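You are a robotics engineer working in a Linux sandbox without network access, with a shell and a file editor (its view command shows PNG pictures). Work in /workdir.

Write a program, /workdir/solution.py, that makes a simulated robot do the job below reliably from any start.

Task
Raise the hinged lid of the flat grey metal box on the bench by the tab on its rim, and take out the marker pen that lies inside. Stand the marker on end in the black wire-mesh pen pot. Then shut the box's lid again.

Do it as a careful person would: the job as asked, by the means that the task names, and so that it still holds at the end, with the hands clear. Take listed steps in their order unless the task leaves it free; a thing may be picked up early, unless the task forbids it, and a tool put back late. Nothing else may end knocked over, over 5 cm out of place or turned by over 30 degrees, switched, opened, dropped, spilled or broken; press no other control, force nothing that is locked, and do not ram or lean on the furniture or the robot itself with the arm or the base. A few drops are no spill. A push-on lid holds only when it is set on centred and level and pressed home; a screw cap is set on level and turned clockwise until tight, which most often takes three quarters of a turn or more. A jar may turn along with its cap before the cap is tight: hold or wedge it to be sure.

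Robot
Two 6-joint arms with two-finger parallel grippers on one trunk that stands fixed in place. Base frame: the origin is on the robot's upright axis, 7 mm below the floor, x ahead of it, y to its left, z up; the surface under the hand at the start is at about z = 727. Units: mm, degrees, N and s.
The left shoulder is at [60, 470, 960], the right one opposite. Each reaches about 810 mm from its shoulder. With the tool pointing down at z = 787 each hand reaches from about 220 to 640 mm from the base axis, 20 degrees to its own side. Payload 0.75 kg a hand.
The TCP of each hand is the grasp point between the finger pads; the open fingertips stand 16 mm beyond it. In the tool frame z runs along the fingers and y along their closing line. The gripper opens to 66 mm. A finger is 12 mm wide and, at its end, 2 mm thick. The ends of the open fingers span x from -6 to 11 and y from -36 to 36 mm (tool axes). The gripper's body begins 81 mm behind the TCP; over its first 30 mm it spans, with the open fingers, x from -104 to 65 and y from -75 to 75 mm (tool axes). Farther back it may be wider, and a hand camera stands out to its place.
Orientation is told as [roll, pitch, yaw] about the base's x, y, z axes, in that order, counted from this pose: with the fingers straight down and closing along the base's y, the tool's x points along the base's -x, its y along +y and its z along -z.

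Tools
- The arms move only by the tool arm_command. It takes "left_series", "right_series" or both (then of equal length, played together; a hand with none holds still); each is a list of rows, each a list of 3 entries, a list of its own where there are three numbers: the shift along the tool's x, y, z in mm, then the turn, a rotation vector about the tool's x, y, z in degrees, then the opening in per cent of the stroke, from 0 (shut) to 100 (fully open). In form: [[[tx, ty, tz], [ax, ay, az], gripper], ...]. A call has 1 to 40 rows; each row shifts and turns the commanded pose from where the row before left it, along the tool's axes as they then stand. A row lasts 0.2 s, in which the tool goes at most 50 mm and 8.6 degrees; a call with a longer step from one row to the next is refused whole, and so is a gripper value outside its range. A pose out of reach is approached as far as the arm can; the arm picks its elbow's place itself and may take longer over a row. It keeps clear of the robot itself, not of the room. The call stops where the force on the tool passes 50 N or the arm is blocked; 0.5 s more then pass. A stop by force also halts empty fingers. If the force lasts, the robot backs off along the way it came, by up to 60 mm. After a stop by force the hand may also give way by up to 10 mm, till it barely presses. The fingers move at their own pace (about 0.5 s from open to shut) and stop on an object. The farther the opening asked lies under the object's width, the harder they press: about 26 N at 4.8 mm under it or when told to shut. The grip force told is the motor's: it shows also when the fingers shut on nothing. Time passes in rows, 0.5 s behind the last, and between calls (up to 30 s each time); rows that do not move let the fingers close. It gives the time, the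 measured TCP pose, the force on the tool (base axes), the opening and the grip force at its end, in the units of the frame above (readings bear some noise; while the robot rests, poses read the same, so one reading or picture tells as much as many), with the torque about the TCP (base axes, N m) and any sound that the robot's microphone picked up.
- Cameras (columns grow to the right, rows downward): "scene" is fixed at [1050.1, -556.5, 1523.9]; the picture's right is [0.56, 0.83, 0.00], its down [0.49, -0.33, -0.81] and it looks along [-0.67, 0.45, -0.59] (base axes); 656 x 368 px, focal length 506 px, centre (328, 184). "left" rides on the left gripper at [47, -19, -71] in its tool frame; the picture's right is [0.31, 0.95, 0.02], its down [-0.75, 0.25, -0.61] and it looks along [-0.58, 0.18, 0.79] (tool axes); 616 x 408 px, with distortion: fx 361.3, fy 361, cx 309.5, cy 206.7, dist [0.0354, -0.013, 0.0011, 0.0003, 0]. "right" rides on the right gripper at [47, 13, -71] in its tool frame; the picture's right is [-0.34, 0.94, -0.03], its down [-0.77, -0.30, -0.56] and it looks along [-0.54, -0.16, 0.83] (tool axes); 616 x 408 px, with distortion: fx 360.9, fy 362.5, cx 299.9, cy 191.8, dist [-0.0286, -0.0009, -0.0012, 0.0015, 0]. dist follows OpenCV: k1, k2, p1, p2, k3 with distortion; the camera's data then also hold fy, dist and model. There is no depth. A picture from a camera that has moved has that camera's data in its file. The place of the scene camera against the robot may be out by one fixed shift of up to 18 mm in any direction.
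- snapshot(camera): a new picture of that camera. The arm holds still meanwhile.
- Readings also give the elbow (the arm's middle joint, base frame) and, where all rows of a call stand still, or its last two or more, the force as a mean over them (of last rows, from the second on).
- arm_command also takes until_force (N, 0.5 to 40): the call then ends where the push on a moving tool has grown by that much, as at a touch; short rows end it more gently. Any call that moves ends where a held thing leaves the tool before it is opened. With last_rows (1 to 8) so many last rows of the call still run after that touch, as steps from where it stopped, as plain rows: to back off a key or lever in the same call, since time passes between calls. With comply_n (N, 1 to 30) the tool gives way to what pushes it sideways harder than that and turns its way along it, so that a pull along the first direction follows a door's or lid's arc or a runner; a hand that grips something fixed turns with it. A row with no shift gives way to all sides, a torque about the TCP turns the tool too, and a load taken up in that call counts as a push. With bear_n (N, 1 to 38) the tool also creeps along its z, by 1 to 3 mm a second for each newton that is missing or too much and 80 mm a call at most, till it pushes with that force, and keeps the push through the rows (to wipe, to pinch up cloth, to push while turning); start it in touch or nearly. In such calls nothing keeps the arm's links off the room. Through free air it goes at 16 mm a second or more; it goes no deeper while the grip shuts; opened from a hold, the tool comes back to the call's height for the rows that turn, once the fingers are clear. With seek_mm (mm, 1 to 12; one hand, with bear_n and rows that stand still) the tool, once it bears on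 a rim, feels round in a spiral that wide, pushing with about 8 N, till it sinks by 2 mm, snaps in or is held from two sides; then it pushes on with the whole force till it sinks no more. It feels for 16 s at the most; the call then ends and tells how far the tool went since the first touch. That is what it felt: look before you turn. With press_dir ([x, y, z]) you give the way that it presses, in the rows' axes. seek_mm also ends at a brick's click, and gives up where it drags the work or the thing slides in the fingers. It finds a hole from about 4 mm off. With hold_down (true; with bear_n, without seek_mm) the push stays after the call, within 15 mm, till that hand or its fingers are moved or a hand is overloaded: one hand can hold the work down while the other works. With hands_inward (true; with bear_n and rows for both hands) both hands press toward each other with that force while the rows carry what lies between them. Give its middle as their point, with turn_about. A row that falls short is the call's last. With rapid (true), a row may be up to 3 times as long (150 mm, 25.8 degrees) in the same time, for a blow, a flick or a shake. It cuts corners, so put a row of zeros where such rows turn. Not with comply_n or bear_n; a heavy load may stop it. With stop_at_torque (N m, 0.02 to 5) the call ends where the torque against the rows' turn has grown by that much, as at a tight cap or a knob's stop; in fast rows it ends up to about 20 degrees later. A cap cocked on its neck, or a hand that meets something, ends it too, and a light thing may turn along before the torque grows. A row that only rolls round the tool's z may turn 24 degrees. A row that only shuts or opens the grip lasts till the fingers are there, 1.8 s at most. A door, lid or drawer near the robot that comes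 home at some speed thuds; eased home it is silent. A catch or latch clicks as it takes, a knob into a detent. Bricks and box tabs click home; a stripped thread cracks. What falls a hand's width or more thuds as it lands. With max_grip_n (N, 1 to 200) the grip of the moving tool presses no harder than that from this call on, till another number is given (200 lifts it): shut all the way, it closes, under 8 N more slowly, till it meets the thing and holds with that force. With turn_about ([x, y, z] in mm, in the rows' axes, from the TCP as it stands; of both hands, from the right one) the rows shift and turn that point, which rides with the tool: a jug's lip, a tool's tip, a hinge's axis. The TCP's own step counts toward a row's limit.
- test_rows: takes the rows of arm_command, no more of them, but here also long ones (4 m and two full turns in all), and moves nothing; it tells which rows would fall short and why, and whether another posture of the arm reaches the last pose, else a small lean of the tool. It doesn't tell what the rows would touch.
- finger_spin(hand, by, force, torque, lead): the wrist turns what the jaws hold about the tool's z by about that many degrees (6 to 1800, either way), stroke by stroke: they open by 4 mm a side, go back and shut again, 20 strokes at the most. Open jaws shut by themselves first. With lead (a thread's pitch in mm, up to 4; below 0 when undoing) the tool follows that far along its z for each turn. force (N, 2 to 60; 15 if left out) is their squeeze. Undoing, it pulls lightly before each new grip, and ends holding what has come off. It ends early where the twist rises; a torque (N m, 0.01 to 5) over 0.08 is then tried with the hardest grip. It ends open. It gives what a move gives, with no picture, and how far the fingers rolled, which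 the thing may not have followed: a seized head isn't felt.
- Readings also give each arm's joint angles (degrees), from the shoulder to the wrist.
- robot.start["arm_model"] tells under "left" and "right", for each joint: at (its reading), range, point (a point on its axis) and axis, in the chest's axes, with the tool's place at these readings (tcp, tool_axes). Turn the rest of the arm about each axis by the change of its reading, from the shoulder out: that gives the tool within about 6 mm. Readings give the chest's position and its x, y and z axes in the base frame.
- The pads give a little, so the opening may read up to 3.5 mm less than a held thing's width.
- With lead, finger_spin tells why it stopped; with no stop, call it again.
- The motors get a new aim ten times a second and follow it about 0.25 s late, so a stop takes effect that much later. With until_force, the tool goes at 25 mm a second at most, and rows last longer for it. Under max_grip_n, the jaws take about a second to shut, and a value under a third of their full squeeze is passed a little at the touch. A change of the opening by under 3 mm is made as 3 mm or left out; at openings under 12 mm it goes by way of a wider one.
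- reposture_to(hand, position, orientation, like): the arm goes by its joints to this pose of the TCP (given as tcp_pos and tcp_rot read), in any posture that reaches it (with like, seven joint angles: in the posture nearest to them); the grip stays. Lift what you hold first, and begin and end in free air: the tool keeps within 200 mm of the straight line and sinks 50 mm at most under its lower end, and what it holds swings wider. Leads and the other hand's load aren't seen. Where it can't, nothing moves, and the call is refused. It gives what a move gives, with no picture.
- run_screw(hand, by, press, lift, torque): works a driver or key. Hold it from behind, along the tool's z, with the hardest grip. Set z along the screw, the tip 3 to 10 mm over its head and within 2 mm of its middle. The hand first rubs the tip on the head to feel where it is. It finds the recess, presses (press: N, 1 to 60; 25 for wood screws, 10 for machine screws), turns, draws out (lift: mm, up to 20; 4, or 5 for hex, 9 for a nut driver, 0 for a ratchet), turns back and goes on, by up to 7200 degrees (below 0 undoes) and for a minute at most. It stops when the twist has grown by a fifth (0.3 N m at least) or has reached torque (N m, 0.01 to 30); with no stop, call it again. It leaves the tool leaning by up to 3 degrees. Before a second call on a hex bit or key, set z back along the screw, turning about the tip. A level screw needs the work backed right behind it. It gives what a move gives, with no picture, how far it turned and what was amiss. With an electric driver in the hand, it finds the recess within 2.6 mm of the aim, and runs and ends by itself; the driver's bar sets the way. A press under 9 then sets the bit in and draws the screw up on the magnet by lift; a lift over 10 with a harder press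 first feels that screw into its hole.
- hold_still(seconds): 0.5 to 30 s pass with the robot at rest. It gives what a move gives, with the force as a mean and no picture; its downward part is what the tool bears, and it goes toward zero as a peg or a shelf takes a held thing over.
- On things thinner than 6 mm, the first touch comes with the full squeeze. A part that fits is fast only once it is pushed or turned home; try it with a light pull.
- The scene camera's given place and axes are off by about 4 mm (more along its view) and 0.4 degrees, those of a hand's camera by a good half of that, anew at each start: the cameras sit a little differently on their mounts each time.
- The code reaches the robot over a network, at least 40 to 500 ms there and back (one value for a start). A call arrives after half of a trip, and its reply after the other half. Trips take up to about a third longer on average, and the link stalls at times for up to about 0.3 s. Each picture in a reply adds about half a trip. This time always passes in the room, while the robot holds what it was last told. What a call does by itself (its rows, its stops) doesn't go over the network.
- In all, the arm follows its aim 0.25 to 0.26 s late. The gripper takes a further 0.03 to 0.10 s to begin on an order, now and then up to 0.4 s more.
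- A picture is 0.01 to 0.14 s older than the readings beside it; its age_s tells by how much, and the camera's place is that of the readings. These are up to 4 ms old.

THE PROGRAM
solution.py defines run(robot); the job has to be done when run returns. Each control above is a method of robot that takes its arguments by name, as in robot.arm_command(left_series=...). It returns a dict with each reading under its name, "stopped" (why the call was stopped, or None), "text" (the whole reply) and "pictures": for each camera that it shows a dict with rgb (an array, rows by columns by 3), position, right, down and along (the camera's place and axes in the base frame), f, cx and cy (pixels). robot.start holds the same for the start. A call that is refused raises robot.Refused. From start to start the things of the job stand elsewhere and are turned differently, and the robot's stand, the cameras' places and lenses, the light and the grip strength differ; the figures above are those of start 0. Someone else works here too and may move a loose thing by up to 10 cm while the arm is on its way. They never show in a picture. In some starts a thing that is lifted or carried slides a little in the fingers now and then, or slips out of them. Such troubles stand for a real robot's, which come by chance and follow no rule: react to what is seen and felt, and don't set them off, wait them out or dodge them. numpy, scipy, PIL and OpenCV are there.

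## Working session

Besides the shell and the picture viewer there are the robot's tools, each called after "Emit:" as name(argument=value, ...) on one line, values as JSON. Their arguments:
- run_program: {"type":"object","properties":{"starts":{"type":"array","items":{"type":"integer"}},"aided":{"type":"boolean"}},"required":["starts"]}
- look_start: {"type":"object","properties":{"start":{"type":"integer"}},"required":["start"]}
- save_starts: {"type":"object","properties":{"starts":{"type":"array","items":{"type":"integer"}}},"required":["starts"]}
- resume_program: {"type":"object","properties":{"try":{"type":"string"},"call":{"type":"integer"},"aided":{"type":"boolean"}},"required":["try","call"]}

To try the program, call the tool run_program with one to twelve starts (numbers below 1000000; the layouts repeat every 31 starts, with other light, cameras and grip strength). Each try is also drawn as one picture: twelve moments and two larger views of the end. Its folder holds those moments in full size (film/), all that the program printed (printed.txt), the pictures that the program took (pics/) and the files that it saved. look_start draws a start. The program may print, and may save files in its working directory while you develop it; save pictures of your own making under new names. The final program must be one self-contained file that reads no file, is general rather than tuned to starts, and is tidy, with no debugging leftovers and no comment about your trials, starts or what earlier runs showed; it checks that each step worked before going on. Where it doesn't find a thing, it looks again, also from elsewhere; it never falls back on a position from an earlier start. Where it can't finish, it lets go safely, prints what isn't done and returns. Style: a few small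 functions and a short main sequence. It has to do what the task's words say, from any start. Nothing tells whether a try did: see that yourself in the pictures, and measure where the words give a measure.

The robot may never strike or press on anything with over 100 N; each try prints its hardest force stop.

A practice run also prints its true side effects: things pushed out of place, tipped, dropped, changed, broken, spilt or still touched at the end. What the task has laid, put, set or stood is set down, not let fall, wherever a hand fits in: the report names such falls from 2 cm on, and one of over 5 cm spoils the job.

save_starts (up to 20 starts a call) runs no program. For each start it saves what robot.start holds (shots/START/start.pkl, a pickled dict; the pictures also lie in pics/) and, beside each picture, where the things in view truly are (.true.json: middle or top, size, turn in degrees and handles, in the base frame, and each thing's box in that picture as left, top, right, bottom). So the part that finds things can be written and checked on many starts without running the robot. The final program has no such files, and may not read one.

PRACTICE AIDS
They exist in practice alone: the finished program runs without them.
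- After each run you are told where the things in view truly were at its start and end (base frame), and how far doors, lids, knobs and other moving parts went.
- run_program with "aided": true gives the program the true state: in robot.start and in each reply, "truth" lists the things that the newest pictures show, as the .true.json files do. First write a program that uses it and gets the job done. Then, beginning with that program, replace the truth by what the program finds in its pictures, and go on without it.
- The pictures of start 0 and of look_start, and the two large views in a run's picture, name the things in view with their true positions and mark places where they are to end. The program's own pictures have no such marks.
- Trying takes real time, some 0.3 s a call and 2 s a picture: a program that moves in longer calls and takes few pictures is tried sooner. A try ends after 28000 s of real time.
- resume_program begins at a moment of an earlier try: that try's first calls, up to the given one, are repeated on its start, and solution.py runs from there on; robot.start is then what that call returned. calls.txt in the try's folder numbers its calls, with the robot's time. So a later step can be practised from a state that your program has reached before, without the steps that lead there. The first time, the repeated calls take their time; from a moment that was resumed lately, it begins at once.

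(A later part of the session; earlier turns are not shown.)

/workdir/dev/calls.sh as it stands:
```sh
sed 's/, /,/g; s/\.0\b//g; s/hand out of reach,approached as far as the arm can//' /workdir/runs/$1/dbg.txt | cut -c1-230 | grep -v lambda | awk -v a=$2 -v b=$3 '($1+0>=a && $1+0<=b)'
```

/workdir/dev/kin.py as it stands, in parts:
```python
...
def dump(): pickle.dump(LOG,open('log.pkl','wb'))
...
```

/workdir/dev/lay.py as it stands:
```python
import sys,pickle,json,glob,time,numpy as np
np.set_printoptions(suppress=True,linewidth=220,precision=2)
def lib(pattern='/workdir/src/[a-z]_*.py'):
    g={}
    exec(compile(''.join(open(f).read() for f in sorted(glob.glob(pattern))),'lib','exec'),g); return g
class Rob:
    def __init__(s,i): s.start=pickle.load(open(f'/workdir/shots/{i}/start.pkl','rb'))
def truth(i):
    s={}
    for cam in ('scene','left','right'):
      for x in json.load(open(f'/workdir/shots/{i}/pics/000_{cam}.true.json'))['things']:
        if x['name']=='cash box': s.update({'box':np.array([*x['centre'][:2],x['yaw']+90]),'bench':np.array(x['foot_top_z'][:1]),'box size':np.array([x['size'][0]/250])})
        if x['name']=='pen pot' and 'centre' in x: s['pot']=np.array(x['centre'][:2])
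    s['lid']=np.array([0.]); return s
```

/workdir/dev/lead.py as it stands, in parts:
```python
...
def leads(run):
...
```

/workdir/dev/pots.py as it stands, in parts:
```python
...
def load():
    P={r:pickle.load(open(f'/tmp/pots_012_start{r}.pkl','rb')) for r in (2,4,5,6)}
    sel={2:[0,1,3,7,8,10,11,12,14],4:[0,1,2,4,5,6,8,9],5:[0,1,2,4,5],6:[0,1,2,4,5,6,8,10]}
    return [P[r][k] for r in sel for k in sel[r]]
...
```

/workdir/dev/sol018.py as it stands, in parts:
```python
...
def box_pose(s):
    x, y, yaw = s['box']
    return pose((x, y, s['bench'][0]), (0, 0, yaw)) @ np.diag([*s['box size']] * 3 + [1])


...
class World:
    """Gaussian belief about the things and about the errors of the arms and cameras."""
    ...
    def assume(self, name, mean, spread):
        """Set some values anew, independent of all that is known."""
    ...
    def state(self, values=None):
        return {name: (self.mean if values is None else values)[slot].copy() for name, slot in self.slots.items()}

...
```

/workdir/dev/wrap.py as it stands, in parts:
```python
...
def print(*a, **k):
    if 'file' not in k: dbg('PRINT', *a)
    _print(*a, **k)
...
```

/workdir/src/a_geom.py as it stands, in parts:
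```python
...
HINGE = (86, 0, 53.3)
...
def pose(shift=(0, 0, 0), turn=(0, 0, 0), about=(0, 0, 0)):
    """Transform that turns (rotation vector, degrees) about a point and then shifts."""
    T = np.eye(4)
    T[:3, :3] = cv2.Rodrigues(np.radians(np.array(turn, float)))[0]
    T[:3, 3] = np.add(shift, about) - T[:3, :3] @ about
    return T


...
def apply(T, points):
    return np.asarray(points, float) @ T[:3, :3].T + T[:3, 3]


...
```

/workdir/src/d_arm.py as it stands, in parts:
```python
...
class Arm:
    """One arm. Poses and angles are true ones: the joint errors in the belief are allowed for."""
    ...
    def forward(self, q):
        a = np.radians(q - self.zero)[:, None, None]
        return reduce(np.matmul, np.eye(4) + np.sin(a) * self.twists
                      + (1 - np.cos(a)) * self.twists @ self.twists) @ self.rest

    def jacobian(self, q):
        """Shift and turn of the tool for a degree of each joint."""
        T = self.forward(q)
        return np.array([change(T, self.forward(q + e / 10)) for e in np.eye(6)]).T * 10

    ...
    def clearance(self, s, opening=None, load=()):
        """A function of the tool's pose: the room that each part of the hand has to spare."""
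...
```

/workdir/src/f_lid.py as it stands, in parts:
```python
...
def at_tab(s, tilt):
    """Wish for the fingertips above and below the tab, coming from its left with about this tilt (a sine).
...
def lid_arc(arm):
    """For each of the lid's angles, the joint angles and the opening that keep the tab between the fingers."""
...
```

```bash
cd /workdir && grep -H "SWING\|CORR" runs/01[2368]*/dbg.txt | sed 's/runs\///; s/\/dbg.txt//'; sh dev/calls.sh 018_start7 10 45
```

```text
012_start2:SWING 4 4 4 6 7 7 7 7 8 6 7 6 5 5 6 4 21 56
012_start2:SWING 4 5 3 5 6 7 7 7 8 6 7 6 6 6 4 6 25 61
012_start4:SWING 5 7 4 5 7 7 6 6 7 6 5 6 4 6 5 5 31 66
012_start4:SWING 6 7 8 7 8 7 5 5 6 7 7 7 8 7 4 5 22 31
012_start5:SWING 4 6 7 6 6 6 6 6 6 6 6 6 6 6 4 2 22 56
012_start5:SWING 6 7 6 7 6 7 5 5 6 5 6 6 6 6 5 5 17 25
012_start6:SWING 4 9 8 6 7 8 6 7 7 5 6 6 6 5 1 15 33 69
013_start16:SWING 4 6 7 8 8 8 9 8 8 9 8 3 6 5 7
013_start16:SWING 8 5 6 6 6 5 7 6 6 5 7 7 5 4 3
013_start2:SWING 5 6 7 6 7 7 9 8 8 8 8 8 6 5 6
013_start30:SWING 5 6 7 7 8 8 9 8 8 8 7 7 0 7 7
013_start30:SWING 9 10 8 8 7 5 6 5 7 6 6 6 7 5 2
013_start6:SWING 2 7 8 5 6 7 9 9 9 10 2 4 6 5 5
013_start6:SWING 8 7 7 7 6 9 3 3 4 5 5 6 5 5 5
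016_start14:SWING 7 7 9 10 10 11 7 8 8 8 7 7 8 8 6
016_start14:SWING 10 10 8 8 6 8 8 7 6 6 7 7 6 5 4
016_start17:SWING 3 7 9 8 8 9 9 9 9 10 10 11 11 11 7
016_start17:SWING 5 9 8 7 8 7 6 6 6 6 8 6 5 4 7
016_start2:SWING 5 6 8 7 8 8 9 9 9 9 10 8 5 8 6
016_start2:SWING 6 8 7 7 9 6 6 7 6 6 7 6 7 7 6
016_start22:SWING 7 7 9 9 8 9 9 7 8 6 10 6 7 7 6
016_start22:SWING 7 8 8 8 7 7 6 6 6 6 8 7 6 6 5
018_start11:CORR -1.3
018_start11:SWING 8 7 6 5 4 4 5 5 5 6 5 5 5 6 -3
018_start12:CORR +7.8
018_start12:SWING 7 6 6 5 4 3 1 -1 -1 -2 1 -0 -0 -1 -2
018_start7:CORR -0.9
018_start7:SWING 5 6 7 5 6 6 7 -1 4 2 -8 -7 -7 -7 -10
018_start7:CORR +0.7
018_start7:SWING 2 2 3 -1 0 1 2 -2 -2 -2 1 3 3 6 9
018_start8:CORR -0.0
018_start8:SWING 6 7 5 5 5 6 1 0 0 -2 -3 -3 -4 -5 -5
018_start9:CORR +2.3
018_start9:SWING 4 5 5 5 6 6 1 2 2 2 -0 -1 -1 -1 -2
018_start9:CORR +5.2
018_start9:SWING 2 2 3 3 3 4 3 3 2 2 2 2 6 6 4
10 15.1 left 3 p [356.5,326.3,1125.6] q [22,-13,92,7,88,18] F [-11,5,-8] w 66 0
11 16.5 left 4 p [356.4,248.8,1100] q [30,-4,88,13,87,22] F [-11,8,-7] w 66 0
12 17.9 left 4 p [332.4,177,1069.8] q [38,4,86,19,86,25] F [-11,10,-6] w 66 0.2
13 19.3 left 4 p [298.6,108,1034.3] q [46,12,82,25,84,29] F [-10,11,-6] w 66 0.1
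14 FIT 5 box 0.71 ok (0.71/49 0.72/49 0.54/28 0.54/29) [721.1] [419.3,13,-0.8] [1.01] [-0]
15 23.7 left 3 p [301.6,105.3,1003.9] q [48,13,86,20,78,23] F [2,-1,7] w 66 0.1
16 24.9 left 3 p [305.1,103.6,980.1] q [50,13,90,15,72,18] F [3,-3,7] w 66 0
17 26.1 left 3 p [305.1,102.2,956.7] q [52,13,94,10,65,13] F [3,-3,7] w 66 0
18 27.2 left 3 p [305.5,100.2,936.4] q [54,13,98,5,59,8] F [3,-3,7] w 66 0.1
19 FIT 6 box 0.81 ok (0.81/54 0.81/53 0.39/6 0.46/12) [723.3] [419.1,13.3,-0.8] [1.009] [0]
20 32.1 left 6 p [322.2,55.8,956.4] q [57,9,106,4,31,26] F [10,-13,1] w 42 0.1
21 34 left 6 p [325.1,26.8,928.4] q [59,13,115,-1,2,48] F [1,-3,6] w 42 0.1
22 35.3 left 0 p [318.8,16.6,917.3] q [61,17,122,4,-24,59] F [3,-4,7] w 42 0
23 37.1 left 6 p [286.5,35.9,848.7] q [63,30,131,2,-54,77] F [3,-4,6] w 42 0
24 FIT 7 box 0.74 ok [723.1] [419,12.5,-0.8] [1.009] [0]
25 40 left 6 p [293.7,35.1,779.1] q [60,43,126,-5,-60,80] F [-5,6,8] w 42 0
26 41 left 2 p [296.5,33.4,785.3] q [60,42,126,-5,-60,80] F [-4,5,-9] w 42 0
27 FIT 8 box 0.55 ok [722.5] [419.5,11.7,-0.8] [1.008] [0]
28 43.8 left 5 p [309.7,32.4,782.5] q [60,44,124,-1,-61,78] F [-2,8,10] w 42 0
29 45 left 3 p [309.4,29,789] q [60,44,124,-1,-62,78] F [-2,4,-7] w 42 0
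30 46.9 left 4 p [311.3,32,807.7] q [63,39,126,8,-58,81] F [6,-7,-16] w 24.4 0.4
31 48.2 left 4 p [314.6,31.7,832.2] q [63,36,126,10,-58,84] F [5,-9,-14] w 24.4 1.2
32 49.6 left 4 p [322.3,30.2,855] q [63,32,126,12,-55,87] F [-4,5,-11] w 21.6 0.9
33 51 left 4 p [333.7,31.9,874.1] q [62,29,126,13,-52,89] F [-5,4,-12] w 21.6 0.7
34 52.4 left 4 p [346.3,30.3,894.3] q [61,26,124,14,-47,90] F [-6,4,-10] w 21.6 0.2
35 53.8 left 4 p [360.5,29.8,910.7] q [59,24,123,14,-42,92] F [-5,3,-9] w 21.4 0.1
36 55.2 left 4 p [379.5,29,928.1] q [57,22,120,14,-36,92] F [-6,3,-8] w 21.2 0
37 56.6 left 4 p [400.5,34.5,934.4] q [54,20,116,15,-25,96] F [-4,0,-11] w 21.6 0.6
38 58 left 4 p [419.4,33.8,951.3] q [52,18,110,17,-14,97] F [-3,1,-9] w 21.4 0.1
39 59.4 left 4 p [441.8,32.1,958.6] q [49,20,103,20,-2,98] F [-14,10,5] w 20.8 0
40 FIT 9 box 0.68 ok [722.8] [419.5,11.2,-0.6] [1.008] [68.9]
41 62 left 4 p [460.7,33.2,955.3] q [46,22,96,22,10,99] F [-14,10,0] w 21.6 0.1
42 63.6 left 5 p [486.4,31.7,960] q [43,26,86,25,21,100] F [-14,10,-1] w 21.4 0.1
43 65.2 left 4 p [508.9,33.1,959.8] q [40,31,76,28,33,100] F [-16,12,-1] w 21.6 0.1
44 66.5 left 4 p [533.7,34.6,956] q [36,37,65,33,44,99] F [-19,12,-2] w 21.6 0.3
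45 70.5 left 17 p [553.3,34.8,947.8] q [33,44,55,39,52,100] F [-22,13,-2] w 21.6 0.2
```

```bash
cd /workdir && cat dev/t23.py dev/lead.py; sh dev/calls.sh 016_start17 14 40
```

```text
from lay import *
cv=__import__('cv2'); cv.setNumThreads(1)
g=lib(); globals().update(g)
for i in range(int(sys.argv[1]),31,int(sys.argv[2])):
    r=Rob(i); w=World(); t=truth(i)
    for k,v in t.items(): w.assume(k,v,[1e-3]*len(v))
    a=Arm(r,w,'left'); t0=time.process_time(); arc=lid_arc(a); dt=time.process_time()-t0; s=w.state(); E=[];C=[];Z=[]
    for s['lid'][0],(q,o) in arc.items():
        T=a.forward(q); E.append(np.array(at_tab(s,0)(T))/[5,2,3,40,15,6]); C.append(a.clearance(s,o)(T).min())
    E=np.array(E); Q=np.array([q for q,o in arc.values()])
    print(i,t['box'].round().astype(int),'elb',int(Q[:,2].min()),'err',np.abs(E[:,:3]).max().round(1),'y0 %.2f z0 %.2f tilt %.2f %.2f'%(np.abs(E[:,3]).max(),E[:,4].min()+.62,E[:,5].min(),E[:,5].max()),'clr %.0f'%min(C),'op %.0f %.0f'%(arc[0][1],arc[105][1]),'jump',int(np.abs(np.diff(Q,axis=0)).max()))
print(dt)
# command joints minus measured joints per call: lead.py run first last
from lay import *
g=lib(); globals().update(g)
def leads(run):
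    log=pickle.load(open(f'/workdir/runs/{run}/log.pkl','rb'))
    class R: start=log[0][2]
    w=World(); A={s:Arm(R,w,s) for s in ('left','right')}
    for n,(name,kw,r) in enumerate(log):
        if name=='reposture_to':
            a=A[kw['hand']]; a.note(r); a.command=pose(kw['position']); a.command[:3,:3]=Rotation.from_euler('xyz',kw['orientation'],degrees=True).as_matrix()*[-1,1,-1]
        if name!='arm_command': continue
        side='left' if 'left_series' in kw else 'right'; a=A[side]; q0=a.joints
        for sh,tu,_ in kw[side+'_series']: a.command=a.command@pose(sh,tu)
        a.note(r)
        if r['stopped'] or 'out of reach' in r['text']: a.command=a.forward(a.joints); continue
        q=a.joints.copy()
        for _ in range(8): q+=np.linalg.lstsq(a.jacobian(q),change(a.forward(q),a.command),rcond=1e-4)[0]
        yield n,side,a.joints,a.joints-q0,q-a.joints,r
if __name__=='__main__':
    for n,side,q,dq,l,r in leads(sys.argv[1]):
        if int(sys.argv[2])<=n<=int(sys.argv[3]): print(n,side[0],q.round(1),dq.round(1),l.round(1))
14 45.7 left 6 p [274.9,50.8,820.2] q [67,27,131,16,-38,69] F [6,-10,-12] w 35.3 0.5
15 47.3 left 4 p [280.6,55.4,839.5] q [68,26,133,19,-47,74] F [5,-10,-13] w 35.3 0.1
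16 48.6 left 3 p [289.3,59.6,858.4] q [68,24,134,22,-49,78] F [4,-12,-12] w 28.4 0.2
17 50 left 3 p [301.8,59.6,876] q [67,22,133,24,-48,81] F [-4,1,-10] w 25.6 0.3
18 51.4 left 3 p [314.6,60.5,892.4] q [65,20,132,26,-45,84] F [-2,0,-13] w 25.6 0
19 52.7 left 3 p [329.7,60.9,906.4] q [64,18,130,28,-41,85] F [-3,2,-12] w 22.7 0
20 54.2 left 3 p [347.1,61.5,919.1] q [61,15,127,30,-32,87] F [-2,0,-10] w 22.3 0.1
21 55.6 left 3 p [364.6,61.5,929.6] q [58,13,123,30,-22,90] F [-3,-2,-9] w 22.3 0.2
22 57.2 left 4 p [385.1,61,939.6] q [54,13,118,31,-11,92] F [-3,-3,-7] w 22.3 0.2
23 FIT 9 box 0.69 ok [716.2] [359.3,30,1.9] [0.964] [68.2]
24 60.5 left 4 p [406.7,60.9,944.8] q [50,14,112,37,-1,90] F [-11,8,2] w 22.3 0
25 62 left 4 p [428.7,58.8,949.5] q [46,16,105,35,9,94] F [-10,9,2] w 22.3 0
26 63.6 left 4 p [451,58.7,950.9] q [42,20,98,38,20,95] F [-10,9,2] w 22.3 0.1
27 65.2 left 4 p [473.5,58.9,949.2] q [38,24,90,42,29,95] F [-13,7,3] w 22.3 0.1
28 67.8 left 9 p [494.1,60.3,942] q [35,29,82,45,39,95] F [-13,8,1] w 19.8 0.2
29 69.3 left 3 p [493.4,60.1,939.9] q [35,30,82,45,39,95] F [-15,9,0] w 31 0.1
30 71.1 left 5 p [500.5,59.9,963.9] q [34,29,78,42,43,99] F [0,-1,-8] w 31 0
31 72.5 left 3 p [500.3,58.5,992.9] q [34,28,75,40,46,102] F [0,0,-8] w 31 0
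32 78.3 left 25 p [270.3,121.8,1027] q [52,3,94,16,74,18] F [11,-12,2] w 65.9 0.1
33 FIT 10 box 0.76 ok (0.57/31 0.61/38 0.76/75 0.77/76) [717.2] [358.8,27.8,2.3] [0.963] [105]
34 85.3 left 13 p [350.6,385.4,1144.5] q [14,-20,96,3,87,12] F [10,-4,8] w 65.9 0.1
35 88.7 right 13 p [276.6,-385.6,949.5] q [-5,-1,125,32,90,-37] F [2,0,5] w 65.9 0
36 FIT 11 pot 0.65 ok (0.65/41 0.68/44) [308.4,-279.2]
37 94 right 13 p [326.8,-56.6,948.9] q [44,28,78,36,78,23] F [-12,-12,0] w 65.9 0.2
38 FIT 12 box 0.61 ok (0.46/12 0.51/17 0.61/29 0.61/30) [716.2] [355.5,25.8,1.8] [0.964] [105]
38 MARK 13 lying 0.86 [355.5,27.1,729.2] [0.03,-1,-0]
39 107.6 right 25 p [363.2,-19.5,840] q [52,35,83,16,46,129] F [1,0,6] w 65.9 0.1
40 FIT 14 pot 0.84 ok (0.84/63 0.84/63) [303.9,-278.4]
```

```bash
cd /workdir && python3 dev/lead.py 018_start7 28 46
```

```text
28 l [ 60.1  44.1 124.1  -0.6 -61.3  78. ] [ 0.3  1.8 -1.7  4.5 -1.6 -2.1] [ 0.1  0.  -0.8  0.1 -0.6 -0.3]
29 l [ 60.1  43.5 124.   -1.1 -61.6  77.9] [ 0.  -0.6 -0.1 -0.5 -0.3 -0.1] [ 0.  -2.2 -0.7  0.1 -0.5 -0.2]
30 l [ 63.   39.1 125.5   8.5 -57.8  81.1] [ 2.9 -4.4  1.5  9.6  3.8  3.2] [ 0.2 -2.5  0.2  0.2 -0.1  0.1]
31 l [ 63.3  35.9 126.4  10.5 -58.   84.5] [ 0.3 -3.3  0.9  2.  -0.2  3.4] [ 0.  -2.5  0.1 -0.1 -0.4  0. ]
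32 l [ 63.1  32.3 126.3  12.4 -55.2  86.8] [-0.2 -3.6 -0.2  1.9  2.8  2.3] [-0.6 -2.3 -0.7 -0.6 -0.3  0.4]
33 l [ 61.8  29.  125.9  12.6 -51.5  89.2] [-1.3 -3.3 -0.3  0.2  3.7  2.4] [-0.3 -2.1 -0.9  0.4 -0.4  0. ]
34 l [ 60.8  26.1 124.4  13.8 -47.2  90.3] [-1.  -2.9 -1.5  1.2  4.3  1.1] [-0.6 -2.1 -0.7  0.1 -0.   0.3]
35 l [ 59.2  23.6 122.5  14.3 -42.   91.5] [-1.5 -2.4 -1.9  0.5  5.2  1.2] [-0.7 -2.1 -0.6  0.1 -0.   0.2]
36 l [ 57.2  21.8 119.6  14.3 -36.5  92.4] [-2.1 -1.8 -2.9  0.   5.5  0.9] [-0.5 -2.  -0.3  0.4 -0.1  0.1]
37 l [ 54.3  20.  115.8  15.3 -25.2  95.6] [-2.9 -1.9 -3.8  1.  11.3  3.2] [-0.  -2.3 -0.9  0.9  0.  -0.6]
38 l [ 51.9  18.5 110.2  17.3 -13.5  97. ] [-2.4 -1.5 -5.6  2.  11.7  1.4] [-0.1 -2.  -1.   0.4  0.1  0.1]
39 l [ 49.2  19.6 103.1  19.8  -2.2  97.8] [-2.7  1.1 -7.1  2.5 11.3  0.8] [-0.3  0.4 -0.8 -0.8  0.6  1. ]
41 l [46.2 22.2 95.5 22.  10.3 99.4] [-3.   2.6 -7.6  2.2 12.5  1.6] [-0.1 -0.  -1.2 -0.4  0.1  0.3]
42 l [43.  26.  86.1 24.8 21.2 99.6] [-3.2  3.8 -9.4  2.8 10.9  0.2] [-0.1 -0.3 -1.2 -0.5  0.6  0.5]
43 l [39.6 30.8 76.  27.7 33.1 99.8] [ -3.4   4.8 -10.1   2.9  11.9   0.2] [-0.1 -0.3 -1.   0.4  0.1  0.2]
44 l [36.  37.2 65.  32.8 43.5 99. ] [ -3.6   6.4 -11.    5.1  10.4  -0.8] [ 0.  -0.6 -0.3  0.8 -0.3 -0.2]
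45 l [ 32.7  44.2  54.6  39.1  52.3 100. ] [ -3.2   7.  -10.4   6.3   8.8   1. ] [-0.2 -0.5 -0.6  0.9  0.1 -0.4]
46 l [ 32.7  44.4  54.3  39.2  52.5 100. ] [ 0.   0.2 -0.3  0.1  0.2  0. ] [-0.2 -0.7 -0.3  0.8 -0.2 -0.4]
```

```bash
cd /workdir/dev && cat lay.py && cat > t26.py <<'E'
from lay import *
g=lib(); globals().update(g)
np.set_printoptions(precision=2,suppress=True,linewidth=200)
for i in map(int,sys.argv[1:]):
    r=Rob(i); w=World(); t=truth(i)
    for k,v in t.items(): w.assume(k,v,[1e-3]*len(v))
    a=Arm(r,w,'left'); arc=lid_arc(a); s=w.state()
    for s['lid'][0],(q,o) in arc.items():
        T=a.forward(q); p=(apply(inv(box_pose(s))@T,(-6,-o/2,16))-HINGE)*s['box size']
        print(s['lid'],q.round(),'%.0f'%o,np.array(at_tab(s,0)(T))/[5,2,3,40,15,6,25],'gap %.1f'%(np.hypot(p[0],p[2])-170.8*s['box size'][0]),'clr %.1f'%a.clearance(s,o)(T).min())
E
python3 t26.py 7
```

```text
import sys,pickle,json,glob,time,numpy as np
np.set_printoptions(suppress=True,linewidth=220,precision=2)
def lib(pattern='/workdir/src/[a-z]_*.py'):
    g={}
    exec(compile(''.join(open(f).read() for f in sorted(glob.glob(pattern))),'lib','exec'),g); return g
class Rob:
    def __init__(s,i): s.start=pickle.load(open(f'/workdir/shots/{i}/start.pkl','rb'))
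def truth(i):
    s={}
    for cam in ('scene','left','right'):
      for x in json.load(open(f'/workdir/shots/{i}/pics/000_{cam}.true.json'))['things']:
        if x['name']=='cash box': s.update({'box':np.array([*x['centre'][:2],x['yaw']+90]),'bench':np.array(x['foot_top_z'][:1]),'box size':np.array([x['size'][0]/250])})
        if x['name']=='pen pot' and 'centre' in x: s['pot']=np.array(x['centre'][:2])
    s['lid']=np.array([0.]); return s
[0.] [ 60.  43. 125.   4. -60.  78.] 25 [ 0.    0.01 -0.01 -0.01 -0.08  0.36  0.  ] gap 5.1 clr -0.4
[7.] [ 62.  39. 127.   9. -59.  83.] 22 [ 0.    0.    0.    0.   -0.    0.27  0.  ] gap 5.1 clr 2.3
[14.] [ 62.  36. 127.  11. -58.  87.] 21 [ 0.  -0.   0.   0.   0.   0.2  0. ] gap 4.9 clr 6.5
[21.] [ 61.  33. 127.  12. -56.  89.] 21 [ 0.   -0.    0.    0.    0.    0.15  0.  ] gap 4.7 clr 6.2
[28.] [ 60.  29. 127.  13. -52.  91.] 21 [-0.    0.    0.    0.    0.    0.11  0.  ] gap 4.5 clr 5.9
[35.] [ 59.  26. 125.  14. -47.  93.] 21 [-0.    0.    0.    0.    0.    0.08  0.  ] gap 4.3 clr 5.6
[42.] [ 57.  24. 123.  15. -41.  94.] 21 [-0.    0.    0.    0.    0.    0.06  0.  ] gap 4.1 clr 5.2
[49.] [ 56.  22. 121.  15. -36.  95.] 21 [-0.    0.    0.    0.    0.    0.04  0.  ] gap 4.0 clr 3.9
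[56.] [ 53.  20. 116.  16. -24.  97.] 21 [-0.    0.    0.    0.    0.    0.02  0.  ] gap 4.0 clr 3.6
[63.] [ 51.  19. 110.  18. -12.  99.] 21 [-0.    0.    0.    0.    0.    0.01  0.  ] gap 4.0 clr 3.4
[70.] [ 48.  19. 103.  19.  -0. 101.] 21 [-0.  0.  0.  0.  0. -0.  0.] gap 4.0 clr 3.3
[77.] [ 45.  22.  95.  21.  12. 102.] 21 [-0.    0.    0.    0.    0.   -0.01  0.  ] gap 4.0 clr 3.2
[84.] [ 42.  25.  86.  24.  24. 102.] 21 [-0.    0.    0.    0.    0.   -0.01  0.  ] gap 4.0 clr 3.2
[91.] [ 39.  30.  76.  28.  35. 102.] 21 [-0.    0.    0.    0.    0.   -0.01  0.  ] gap 4.0 clr 3.2
[98.] [ 35.  37.  65.  34.  45. 101.] 21 [-0.    0.    0.    0.    0.   -0.01  0.  ] gap 4.0 clr 3.2
[105.] [ 31.  43.  55.  41.  53. 100.] 21 [ 0.    0.    0.    0.   -0.   -0.03  0.  ] gap 4.0 clr 3.2
```

```bash
cd /workdir/dev && cat > t27.py <<'E'
from lead import *
import os
D=[]
for d in sorted(glob.glob('/workdir/runs/01[2368]*')):
    run=os.path.basename(d)
    log=pickle.load(open(d+'/log.pkl','rb'))
    class R: start=log[0][2]
    w=World(); A={s:Arm(R,w,s) for s in ('left','right')}
    for n,side,q,dq,l,r in leads(run):
        D.append((run,side,n,q,dq,l,A[side].jacobian(q)[2],np.array(r[side+'_ft_force'])))
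pickle.dump(D,open('leads.pkl','wb'))
E
time python3 t27.py; cat > t28.py <<'E'
import pickle,numpy as np
np.set_printoptions(precision=2,suppress=True,linewidth=200)
D=pickle.load(open('leads.pkl','rb'))
keys=sorted({(d[0],d[1]) for d in D})
for k in keys:
    X=[d for d in D if (d[0],d[1])==k and abs(d[3][4])>15]
    out=[]
    for j in (0,1,2,4):
        for sg in (-1,1):
            v=[d[5][j] for d in X if sg*d[4][j]>1.5]
            out.append('%5.2f±%.2f'%(np.median(v),1.48*np.median(np.abs(v-np.median(v)))) if len(v)>2 else ' '*10)
    print('%-12s %s'%(k[0],k[1][0]),*out)
E
python3 t28.py
```

```text
012_start2   l -0.09±0.25  0.14±0.28 -1.36±0.49  0.75±0.19 -0.46±0.22  0.19±0.30 -0.21±0.37  0.20±0.26
012_start2   r -0.01±0.49  0.24±0.12 -1.24±1.15  0.43±0.20 -0.29±0.54  0.32±0.16 -0.47±0.24  0.14±0.35
012_start4   l  0.01±0.20  0.22±0.11 -1.32±0.50  0.66±0.15 -0.47±0.29  0.33±0.20 -0.48±0.22  0.02±0.20
012_start4   r -0.05±0.45  0.13±0.07 -1.12±0.95  0.62±0.31 -0.30±0.38  0.26±0.22 -0.37±0.21  0.11±0.18
012_start5   l -0.12±0.30  0.27±0.10 -1.23±0.30  0.66±0.08 -0.50±0.20  0.30±0.20 -0.29±0.10  0.11±0.29
012_start5   r -0.20±0.20  0.29±0.14 -1.07±0.84  0.46±0.10 -0.37±0.12  0.46±0.17 -0.20±0.29  0.15±0.23
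012_start6   l -0.05±0.21  0.19±0.46 -1.42±0.46  0.46±0.56 -0.41±0.55  0.42±0.56 -0.57±0.29 -0.13±0.41
012_start6   r  0.10±0.32  0.16±0.15 -1.35±0.88  0.50±0.18 -0.47±0.22  0.28±0.36 -0.19±0.34  0.22±0.18
013_start16  l -0.10±0.25  0.20±0.12 -1.34±0.48  0.83±0.12 -0.41±0.39  0.29±0.23 -0.40±0.22  0.28±0.39
013_start16  r -0.49±0.09  0.05±0.11 -0.71±0.33  0.50±0.15 -0.46±0.34  0.31±0.05 -0.11±0.36  0.16±0.12
013_start17  l  0.10±0.35  0.09±0.22 -2.00±0.44  0.32±0.98 -0.28±0.81  0.58±0.37 -0.14±0.35  0.62±0.48
013_start17  r                                                                                        
013_start2   l  0.00±0.25  0.19±0.25 -1.15±0.42  0.72±0.18 -0.45±0.10  0.24±0.06 -0.22±0.11  0.16±0.15
013_start2   r -0.01±0.28  0.21±0.14 -1.31±0.73  0.53±0.21 -0.23±0.21  0.41±0.19 -0.21±0.39  0.06±0.17
013_start22  l  0.41±1.06  0.03±0.18 -1.15±1.19  0.45±0.98 -1.15±0.66  0.28±0.36  0.04±0.36  0.60±0.80
013_start22  r                                                                                        
013_start30  l  0.40±0.73  0.33±0.13 -1.32±0.26  0.73±0.24 -0.68±0.26  0.23±0.25 -0.16±0.24  0.25±0.28
013_start30  r  0.01±0.18  0.18±0.12 -0.93±0.81  0.27±0.12 -0.61±0.19  0.19±0.17 -0.13±0.39 -0.00±0.14
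013_start6   l -0.03±0.24  0.28±0.14 -1.44±0.42  0.43±0.24 -0.30±0.20  0.38±0.27 -0.43±0.24  0.04±0.34
013_start6   r  0.08±0.51  0.18±0.14 -1.17±1.03  0.52±0.16 -0.25±0.11  0.47±0.25 -0.13±0.41  0.79±0.16
016_start14  l -0.02±0.19  0.32±0.12 -1.27±0.37  0.54±0.26 -0.41±0.15  0.58±0.30 -0.43±0.33  0.02±0.22
016_start14  r -0.07±0.17  0.19±0.04 -1.19±0.91  0.43±0.23 -0.38±0.30 -0.07±0.37 -0.13±0.31 -0.05±0.26
016_start17  l -0.11±0.33  0.21±0.22 -1.26±0.39  0.59±0.20 -0.26±0.14  0.53±0.20 -0.37±0.25  0.20±0.20
016_start17  r  0.61±0.63  0.20±0.09 -0.61±0.43  0.67±0.28 -0.49±0.28  0.24±0.22 -0.28±0.23 -0.15±0.22
016_start2   l  0.03±0.20  0.28±0.15 -1.39±0.39  0.67±0.07 -0.40±0.35  0.26±0.25 -0.28±0.22  0.22±0.31
016_start2   r -0.24±0.46  0.12±0.09 -0.92±0.36  0.52±0.15 -0.48±0.28  0.28±0.15 -0.19±0.18  0.24±0.25
016_start22  l -0.09±0.22  0.32±0.19 -0.86±0.25  0.84±0.15 -0.51±0.14  0.41±0.20 -0.52±0.20  0.04±0.19
016_start22  r  0.59±0.91  0.17±0.16 -0.67±0.42  0.84±0.24 -0.35±0.12  0.42±0.16 -0.27±0.25 -0.04±0.15
018_start10  l  0.00±0.35  0.18±0.15 -1.49±0.39  0.03±0.27 -0.88±0.27  0.09±0.25 -0.20±0.23  0.23±0.42
018_start10  r  0.18±0.04            -0.99±0.16                        0.13±0.27                      
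018_start11  l -0.21±0.30  0.24±0.14 -2.20±0.59  0.58±0.62 -0.70±0.19  0.12±0.24 -0.10±0.21  0.09±0.13
018_start11  r  0.10±0.30  0.15±0.12 -1.41±0.59  0.58±0.22 -0.60±0.40  0.17±0.33 -0.27±0.25  0.34±0.35
018_start12  l -0.14±0.15  0.16±0.12 -2.59±0.52  0.36±0.82 -0.61±0.31  0.19±0.28 -0.26±0.23  0.07±0.23
018_start12  r  0.04±0.25  0.22±0.08 -1.46±0.63  0.50±0.15 -0.56±0.22  0.20±0.15 -0.29±0.15  0.08±0.17
018_start7   l -0.07±0.27  0.19±0.17 -2.02±0.60 -0.32±0.22 -0.75±0.39  0.24±0.40 -0.40±0.36  0.11±0.20
018_start7   r  0.07±0.26  0.16±0.12 -1.30±0.62  0.51±0.28 -0.45±0.49  0.10±0.46 -0.41±0.21 -0.02±0.30
018_start8   l -0.21±0.24  0.32±0.15 -2.26±0.68  0.07±0.56 -0.66±0.17  0.38±0.31 -0.43±0.31 -0.05±0.30
018_start8   r  0.33±0.39  0.28±0.17 -0.87±0.53  0.84±0.32 -0.55±0.41  0.02±0.50 -0.07±0.28  0.45±0.38
018_start9   l -0.11±0.22  0.17±0.24 -1.90±0.66  0.05±0.39 -0.69±0.37  0.01±0.27 -0.37±0.30  0.18±0.36
018_start9   r -0.06±0.34  0.27±0.40 -1.42±0.26  0.54±0.48 -0.67±0.76  0.09±0.34 -0.20±0.24  0.35±0.42
real	0m5.571s
user	0m5.489s
sys	0m0.238s
```

```bash
cd /workdir/dev && python3 - <<'E'
s=open('lead.py').read()
s=s.replace("a.command=pose(kw['position']); a.command[:3,:3]=Rotation.from_euler('xyz',kw['orientation'],degrees=True).as_matrix()*[-1,1,-1]","a.command=a.forward(a.joints)")
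open('lead.py','w').write(s)
E
python3 t27.py; python3 t28.py | grep 018
```

```text
018_start10  l  0.53±0.42  0.36±0.31 -0.19±0.83  1.54±0.49 -0.27±0.36  0.75±0.28 -0.26±0.25  0.29±0.21
018_start10  r  0.18±0.04            -0.99±0.16                        0.13±0.27                      
018_start11  l -0.22±0.25  0.25±0.15 -1.87±0.68  1.02±0.30 -0.86±0.40 -0.25±0.59 -0.09±0.20  0.77±0.24
018_start11  r  0.10±0.30  0.15±0.12 -1.41±0.59  0.58±0.22 -0.60±0.40  0.17±0.33 -0.27±0.25  0.34±0.35
018_start12  l -0.15±0.40  0.13±0.10 -2.43±0.89  0.21±1.04 -0.69±0.25  0.02±0.62 -0.24±0.24  0.58±0.47
018_start12  r  0.04±0.25  0.22±0.08 -1.46±0.63  0.50±0.15 -0.56±0.22  0.20±0.15 -0.29±0.15  0.08±0.17
018_start7   l  0.03±0.54  0.19±0.18 -1.52±0.97  0.11±0.64 -1.03±0.76 -0.06±0.88  0.13±0.33  0.84±0.41
018_start7   r  0.10±0.24  0.18±0.15 -1.30±0.76  0.53±0.30 -0.26±0.52  0.10±0.46 -0.40±0.25  0.01±0.29
018_start8   l  0.07±0.29  0.46±0.21 -1.82±0.95  0.71±0.37 -1.09±0.54  0.13±0.68 -0.14±0.35  0.69±0.34
018_start8   r  0.33±0.39  0.28±0.17 -0.87±0.53  0.84±0.32 -0.55±0.41  0.02±0.50 -0.07±0.28  0.45±0.38
018_start9   l -0.04±0.35  0.21±0.19 -1.71±0.83  0.29±0.51 -0.81±0.47 -0.14±0.20  0.02±0.34  0.51±0.37
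018_start9   r  0.02±0.32  0.27±0.37 -1.45±0.47  0.59±0.54 -0.20±0.42  0.09±0.34 -0.17±0.23  0.05±0.47
```

```bash
cd /workdir && sh dev/brief.sh '016*'; sh dev/brief.sh '018*'
```

```text
== 016_start14
B(-0,471,42) b91 p75 P[403,-152,760] b76 b86 b82 b72 B(70.2,472,42) M[384,45,724],-92,0 b75 r6-11 B(105,472,42) b74 p69 b64 #13L63 p75 b65 #16L52 B(105,479,44) M[415,-170,907],110,75 p58 #18H58 M[407,-149,901],85,79 p55 #20H79 M[414,-149,782],93,79 P[405,-151,760] M[409,-136,780],102,68 p59 #22S91 p55 #24S68 p45! p71 p52 #28S21 b71 b76 b80 B(31.3,479,44) b73 r4-10 B(-0,479,44) b78
== 016_start17
B(-0,440,29) P[304,-280,760] b80 p84 b86 b88 b79 b72 B(67.4,446,25) M[363,23,724],-88,0 b69 r3-11 B(105,446,25) M[363,22,724],-88,0 b76 p65 b61 #13L86 p84 b91 #16L54 B(105,456,29) M[311,-286,903],-89,90 p64 #18H54 M[315,-285,783],-148,92 <56 right right: row 5 (row 5: the arm would meet the robot's body; short by 3.0> 
   a pose was out of reach
  <59 right right: row 1 (row 1: the arm would meet the robot's body; short by 11.> M[319,-283,783],17,90 p56 b60 #21L19 p56 #23S75 p63 #25S53 p58 #27S70 b75 b67 b78 B(30.9,457,29) b69 r4-9 B(-0,460,27) b83
== 016_start2
B(-0,484,56) P[302,-258,762] b89 p74 b79 b68 b77 b72 B(66.5,484,56) M[402,43,726],-81,0 b69 r5-10 B(105,484,56) b71 p64 b73 #13L80 p16! b85 #16L51 M[299,-249,903],78,88 p57 #18H72 M[307,-248,795],-98,93 M[307,-245,785],93,90 p57 #20S81 p70 #22S48 p59 #24S66 b65 b60 b64 B(33.7,484,56) b69 r6-9 <91 left left: row 1 (row 1: the arm can't take that pose from this posture; sh> 
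   a pose was out of reach
  <93 left thud> <95 left left: row 9 (row 9: the arm can't take that pose from this posture; sh> B(-0,487,54) b74
== 016_start22
B(-0,448,160) b90 p80 b75 P[349,-157,770] b74 b80 b71 B(70.5,448,160) M[368,146,734],-80,0 b67 r6-10 B(105,448,160) b76 p59 b74 #13L85 p78 b90 #16L56 B(105,451,163) M[348,-175,908],-68,93 p69 #18H76 M[352,-162,792],-70,91 M[351,-161,792],145,90 P[349,-158,770] p55 #20S83 M[352,-161,792],116,90 p58 #22S51 p53 #24S69 b74 b69 b77 B(31.5,451,163) b58 <90 left thud> r5-8 B(-0,451,163) b71
== 018_start10
B(-0,475,31) P[252,-333,776] b99 p79 b85 b83 b78 <25 left left: row 4 (row 4: the arm would meet the robot's body; short by 5.0 > 
   a pose was out of reach
  b82 b83 b71 <52 left left: row 4 (row 4: the arm would meet the robot's body; short by 7.0 > 
   a pose was out of reach
  b82 b84 b71 <79 left left: row 4 (row 4: the arm would meet the robot's body; short by 5.0 > 
   a pose was out of reach
  b82 b84 b72 <106 left left: row 4 (row 4: the arm would meet the robot's body; short by 7.0 > 
   a pose was out of reach
  
   open the box
 
== 018_start11
B(-0,503,-23) P[386,-222,766] b68 p76 b70 b87 b79 b61 B(67.5,506,-25) M[417,-14,730],-96,0 b63 c-1.3 r-3-8 B(105,506,-25) b72 p66 b76 #13L90 p76 b90 #16L56 
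   it found no way there; nothing moved
  M[422,-13,736],-98,3 M[422,-13,730],-98,0 p66 b79 #19L91 p75 b91 #22L56 
   it found no way there; nothing moved
  M[424,-11,731],-97,1 M[424,-11,730],-97,0 p66 b79 #25L91 p76 b91 #28L53 
   it found no way there; nothing moved
  M[429,-11,731],-98,0 M[429,-11,730],-98,0 p65 b77 #31L91 p76 b89 #34L54 
   it found no way there; nothing moved
  M[434,-12,732],-99,4 
   stand the marker in the pot
 
== 018_start12
B(-0,504,-10) P[318,-370,777] b78 p52 b75 b79 b64 b75 B(70.5,504,-10) M[413,-25,741],-81,0 b73 c+7.8 r-2-7 B(105,504,-10) b77 p57 b67 #13L85 p45 b95 #16L54 
   it found no way there; nothing moved
  M[414,-23,745],-80,13 M[414,-23,741],-80,18 p58 b76 #19L83 p46 b90 #22L54 
   it found no way there; nothing moved
  M[432,-85,741],-78,10 M[433,-85,741],-78,18 p60 b79 #25L79 p53 b70 #28L09 
   the marker or the pot has moved
  p58 b76 #31L60 p39! b72 #34L08 
   the marker or the pot has moved
  
   stand the marker in the pot
 
== 018_start7
B(-0,510,17) P[333,-219,776] b87 p75 b71 b81 b74 b55 B(69,513,15) M[427,16,740],-91,0 b68 c-0.9 r-10-7 B(105,513,15) b76 p68 b65 #13L86 p55 b82 #16L53 
   it found no way there; nothing moved
  B(105,511,15) M[434,19,740],-90,9 M[436,19,740],-90,18 p70 b68 #19L86 p64 b84 #22L52 
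   it found no way there; nothing moved
  M[443,18,741],-90,39 M[443,19,740],-90,36 p70 b69 #25L85 p66 b68 #28L51 B(105,515,17) M[327,-248,900],52,88 p66 #30H75 M[346,-241,798],29,89 M[327,-210,795],118,89 P[331,-220,776] p61 #32S76 b70 b62 b73 B(13.5,516,17) b73 c+0.7 <235 left thud> r-2-9 B(-0,516,17) b68
== 018_start8
B(-0,512,34) b86 p83 P[326,-153,765] b80 b89 b80 b61 B(67.1,512,33) M[430,58,729],-107,0 b56 c-0.0 r-5-7 B(105,513,33) M[431,58,729],-107,0 b68 p67 b69 #13L84 p71 b93 #16L52 <77 right row 8 (right hand): the held thing left the tool; the commanded pose i> 
   the marker is not in the fingers
  M[431,48,729],-111,18 p66 b71 #19L84 p69 b90 #22L47 <109 right row 5 (right hand): the held thing left the tool; the commanded pose i> 
   the marker is not in the fingers
  M[418,48,728],-108,54 p68 b70 #25L84 p83 b71 #28L21 
   the marker or the pot has moved
  p70 b71 #31L84 p82 b74 #34L20 
   the marker or the pot has moved
  
   stand the marker in the pot
 
== 018_start9
B(-0,526,108) b90 p56 P[264,-112,771] b79 b76 b70 b66 B(67.6,528,107) M[442,93,735],-81,0 b76 c+2.3 r-2-6 B(105,528,107) b74 p62 b70 #13L77 p42! b52 #16L60 M[262,-125,891],100,89 p63 #18H82 M[271,-122,794],87,89 M[272,-124,794],-3,90 p57 #20S64 b69 b74 b75 B(14.9,528,107) b59 c+5.2 <140 left thud> r2-6 B(-0,529,107) b76
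```

```bash
cd /workdir && for r in 018_start8 018_start11 018_start9 018_start7 016_start2 016_start22 016_start14 016_start17; do echo == $r; grep -B1 -A1 "right .* w [12][0-9].[0-9] [12][0-9]" runs/$r/dbg.txt | head -4 | sed 's/, /,/g' | cut -c1-250; grep "GRASP" runs/$r/dbg.txt | head -1;  grep "MARK 16" runs/$r/dbg.txt; grep "T marker" runs/$r/dbg.txt | head -1; done; cat runs/018_start8/calls.txt | sed -n 74,80p | cut -c1-200
```

```text
== 018_start8
75 121.5 right 5 p [419.6,10.0,741.8] q [50,55,66,14,42,151] F [-11,-14,5] w 38.1 0.0
76 122.8 right 3 p [420.4,11.5,742.4] q [50,55,66,15,41,151] F [-1,0,3] w 19.8 26.2
77 125.4 right 9 p [418.4,8.6,851.9] q [50,44,66,12,53,155] F [-2,-2,0] w 0.0 19.9 NOTE ['stopped in row 8 (right hand): the held thing left the tool; the commanded pose is now the measured one'] stopped in row 8 (right hand): the held thing left the
--
GRASP [39.6  0.  25.7] [-0.94, -0.0, -0.34] [ 51.   54.9  65.9  11.3  41.1 149.9]
73 MARK 16 lying 0.52 [431.7, 52.5, 731.7] [-0.31, -0.95, -0.0]
   T marker pen ([430.0, 58.0, 729.0], -107.0, 0, [135.0, 20.0, 18.0])
== 018_start11
GRASP [41.4  0.  18.9] [-0.98, -0.0, -0.17] [ 47.8  47.2  78.1   7.7  46.6 139.8]
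72 MARK 16 lying 0.56 [409.2, -24.5, 738.5] [-0.17, -0.99, -0.0]
   T marker pen ([417.0, -14.0, 730.0], -96.0, 0, [135.0, 20.0, 18.0])
== 018_start9
75 136.3 right 5 p [447.5,44.4,739.3] q [44,63,56,47,43,93] F [-17,-17,10] w 38.2 0.8
76 137.9 right 3 p [448.0,44.4,739.0] q [44,63,56,47,42,93] F [-9,-9,6] w 19.1 22.0
77 140.5 right 9 p [449.9,43.5,863.7] q [44,51,56,39,52,105] F [3,6,-8] w 19.1 21.7
78 143.1 right 8 p [409.6,25.9,993.1] q [48,26,78,34,39,73] F [17,16,0] w 18.5 22.1
GRASP [32.6  0.  37.7] [-0.77, -0.0, -0.64] [43.8 63.  56.2 46.9 44.5 94.1]
73 MARK 16 lying 0.60 [438.9, 93.4, 735.9] [0.15, -0.99, -0.0]
   T marker pen ([442.0, 93.0, 735.0], -81.0, 0, [135.0, 20.0, 18.0])
== 018_start7
75 122.0 right 5 p [427.7,-35.6,747.1] q [45,50,75,22,41,118] F [-8,-8,10] w 37.6 0.0
76 123.8 right 3 p [431.5,-35.2,746.9] q [44,50,75,22,40,118] F [-1,-2,7] w 19.0 21.0
77 126.4 right 10 p [428.9,-32.6,870.5] q [45,38,72,18,55,125] F [-1,-1,-8] w 19.2 21.0
78 129.6 right 12 p [543.3,-140.9,1070.7] q [36,13,88,-10,24,104] F [15,11,2] w 19.0 21.2
GRASP [39.6  0.  25.7] [-0.94, -0.0, -0.34] [ 45.7  49.5  75.6  20.7  41.9 121.6]
73 MARK 16 lying 0.53 [419.1, 9.6, 738.1] [-0.0, -1.0, -0.0]
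   T marker pen ([427.0, 16.0, 740.0], -91.0, 0, [135.0, 20.0, 18.0])
== 016_start2
44 106.9 right 5 p [409.9,-1.8,739.0] q [48,55,66,20,46,112] F [-12,-13,7] w 44.0 0.1
45 108.3 right 3 p [410.4,-1.1,739.1] q [48,55,66,20,46,112] F [-8,-9,6] w 19.0 29.8
46 110.8 right 9 p [411.7,-2.2,861.3] q [48,44,63,16,60,118] F [1,0,-8] w 19.0 30.2
--
GRASP [39.6  0.  24.7] [-0.94, -0.0, -0.34] [ 48.9  54.6  66.7  20.7  47.2 116.8]
42 MARK 16 lying 0.51 [397.4, 41.9, 732.0] [0.16, -0.99, -0.0]
   T marker pen ([402.0, 43.0, 726.0], -81.0, 0, [135.0, 20.0, 18.0])
== 016_start22
45 107.8 right 4 p [386.6,97.3,743.1] q [52,63,57,49,39,105] F [4,5,11] w 43.6 0.1
46 109.3 right 3 p [378.9,99.3,742.7] q [52,63,57,49,40,104] F [-2,0,13] w 19.8 27.0
47 111.9 right 10 p [387.2,93.7,858.7] q [51,51,57,40,49,116] F [-3,-2,-10] w 19.5 27.1
48 120.2 right 38 p [347.6,-187.2,957.0] q [45,-9,138,16,-1,-4] F [10,10,-1] w 19.5 26.9
GRASP [32.6  0.  36.7] [-0.77, -0.0, -0.64] [52.3 63.  57.1 46.5 39.3 99.4]
41 MARK 16 lying 0.56 [374.9, 144.2, 733.2] [0.18, -0.98, -0.0]
   T marker pen ([368.0, 146.0, 734.0], -80.0, 0, [135.0, 20.0, 18.0])
== 016_start14
GRASP [-35.6   0.   24.7] [0.94, -0.0, -0.34] [ 52.1  50.4  76.4  18.4  38.  -49.6]
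41 MARK 16 lying 0.52 [380.1, 53.7, 725.5] [-0.05, -1.0, -0.0]
   T marker pen ([384.0, 45.0, 724.0], -92.0, 0, [135.0, 20.0, 18.0])
== 016_start17
43 114.9 right 5 p [362.7,-26.1,733.0] q [51,47,86,22,33,122] F [-2,-3,10] w 44.3 0.3
44 116.4 right 3 p [361.8,-25.4,732.8] q [51,47,86,22,33,122] F [0,-1,8] w 19.8 28.3
45 119.3 right 10 p [368.2,-23.4,856.3] q [51,34,83,16,48,130] F [0,1,-9] w 19.8 27.7
46 128.3 right 40 p [303.4,-271.5,965.7] q [76,-4,145,96,-70,-37] F [6,12,-8] w 19.4 27.9
GRASP [39.6  0.  24.7] [-0.94, -0.0, -0.34] [ 52.2  46.6  84.3  21.9  35.3 124.2]
41 MARK 16 lying 0.54 [357.0, 20.6, 729.0] [0.02, -1.0, -0.0]
   T marker pen ([363.0, 23.0, 724.0], -88.0, 0, [135.0, 20.0, 18.0])
74 119.9 s arm_command
75 121.5 s arm_command
76 122.8 s arm_command
77 125.4 s arm_command
78 126.4 s arm_command
79 127.4 s arm_command
80 128.3 s arm_command
```

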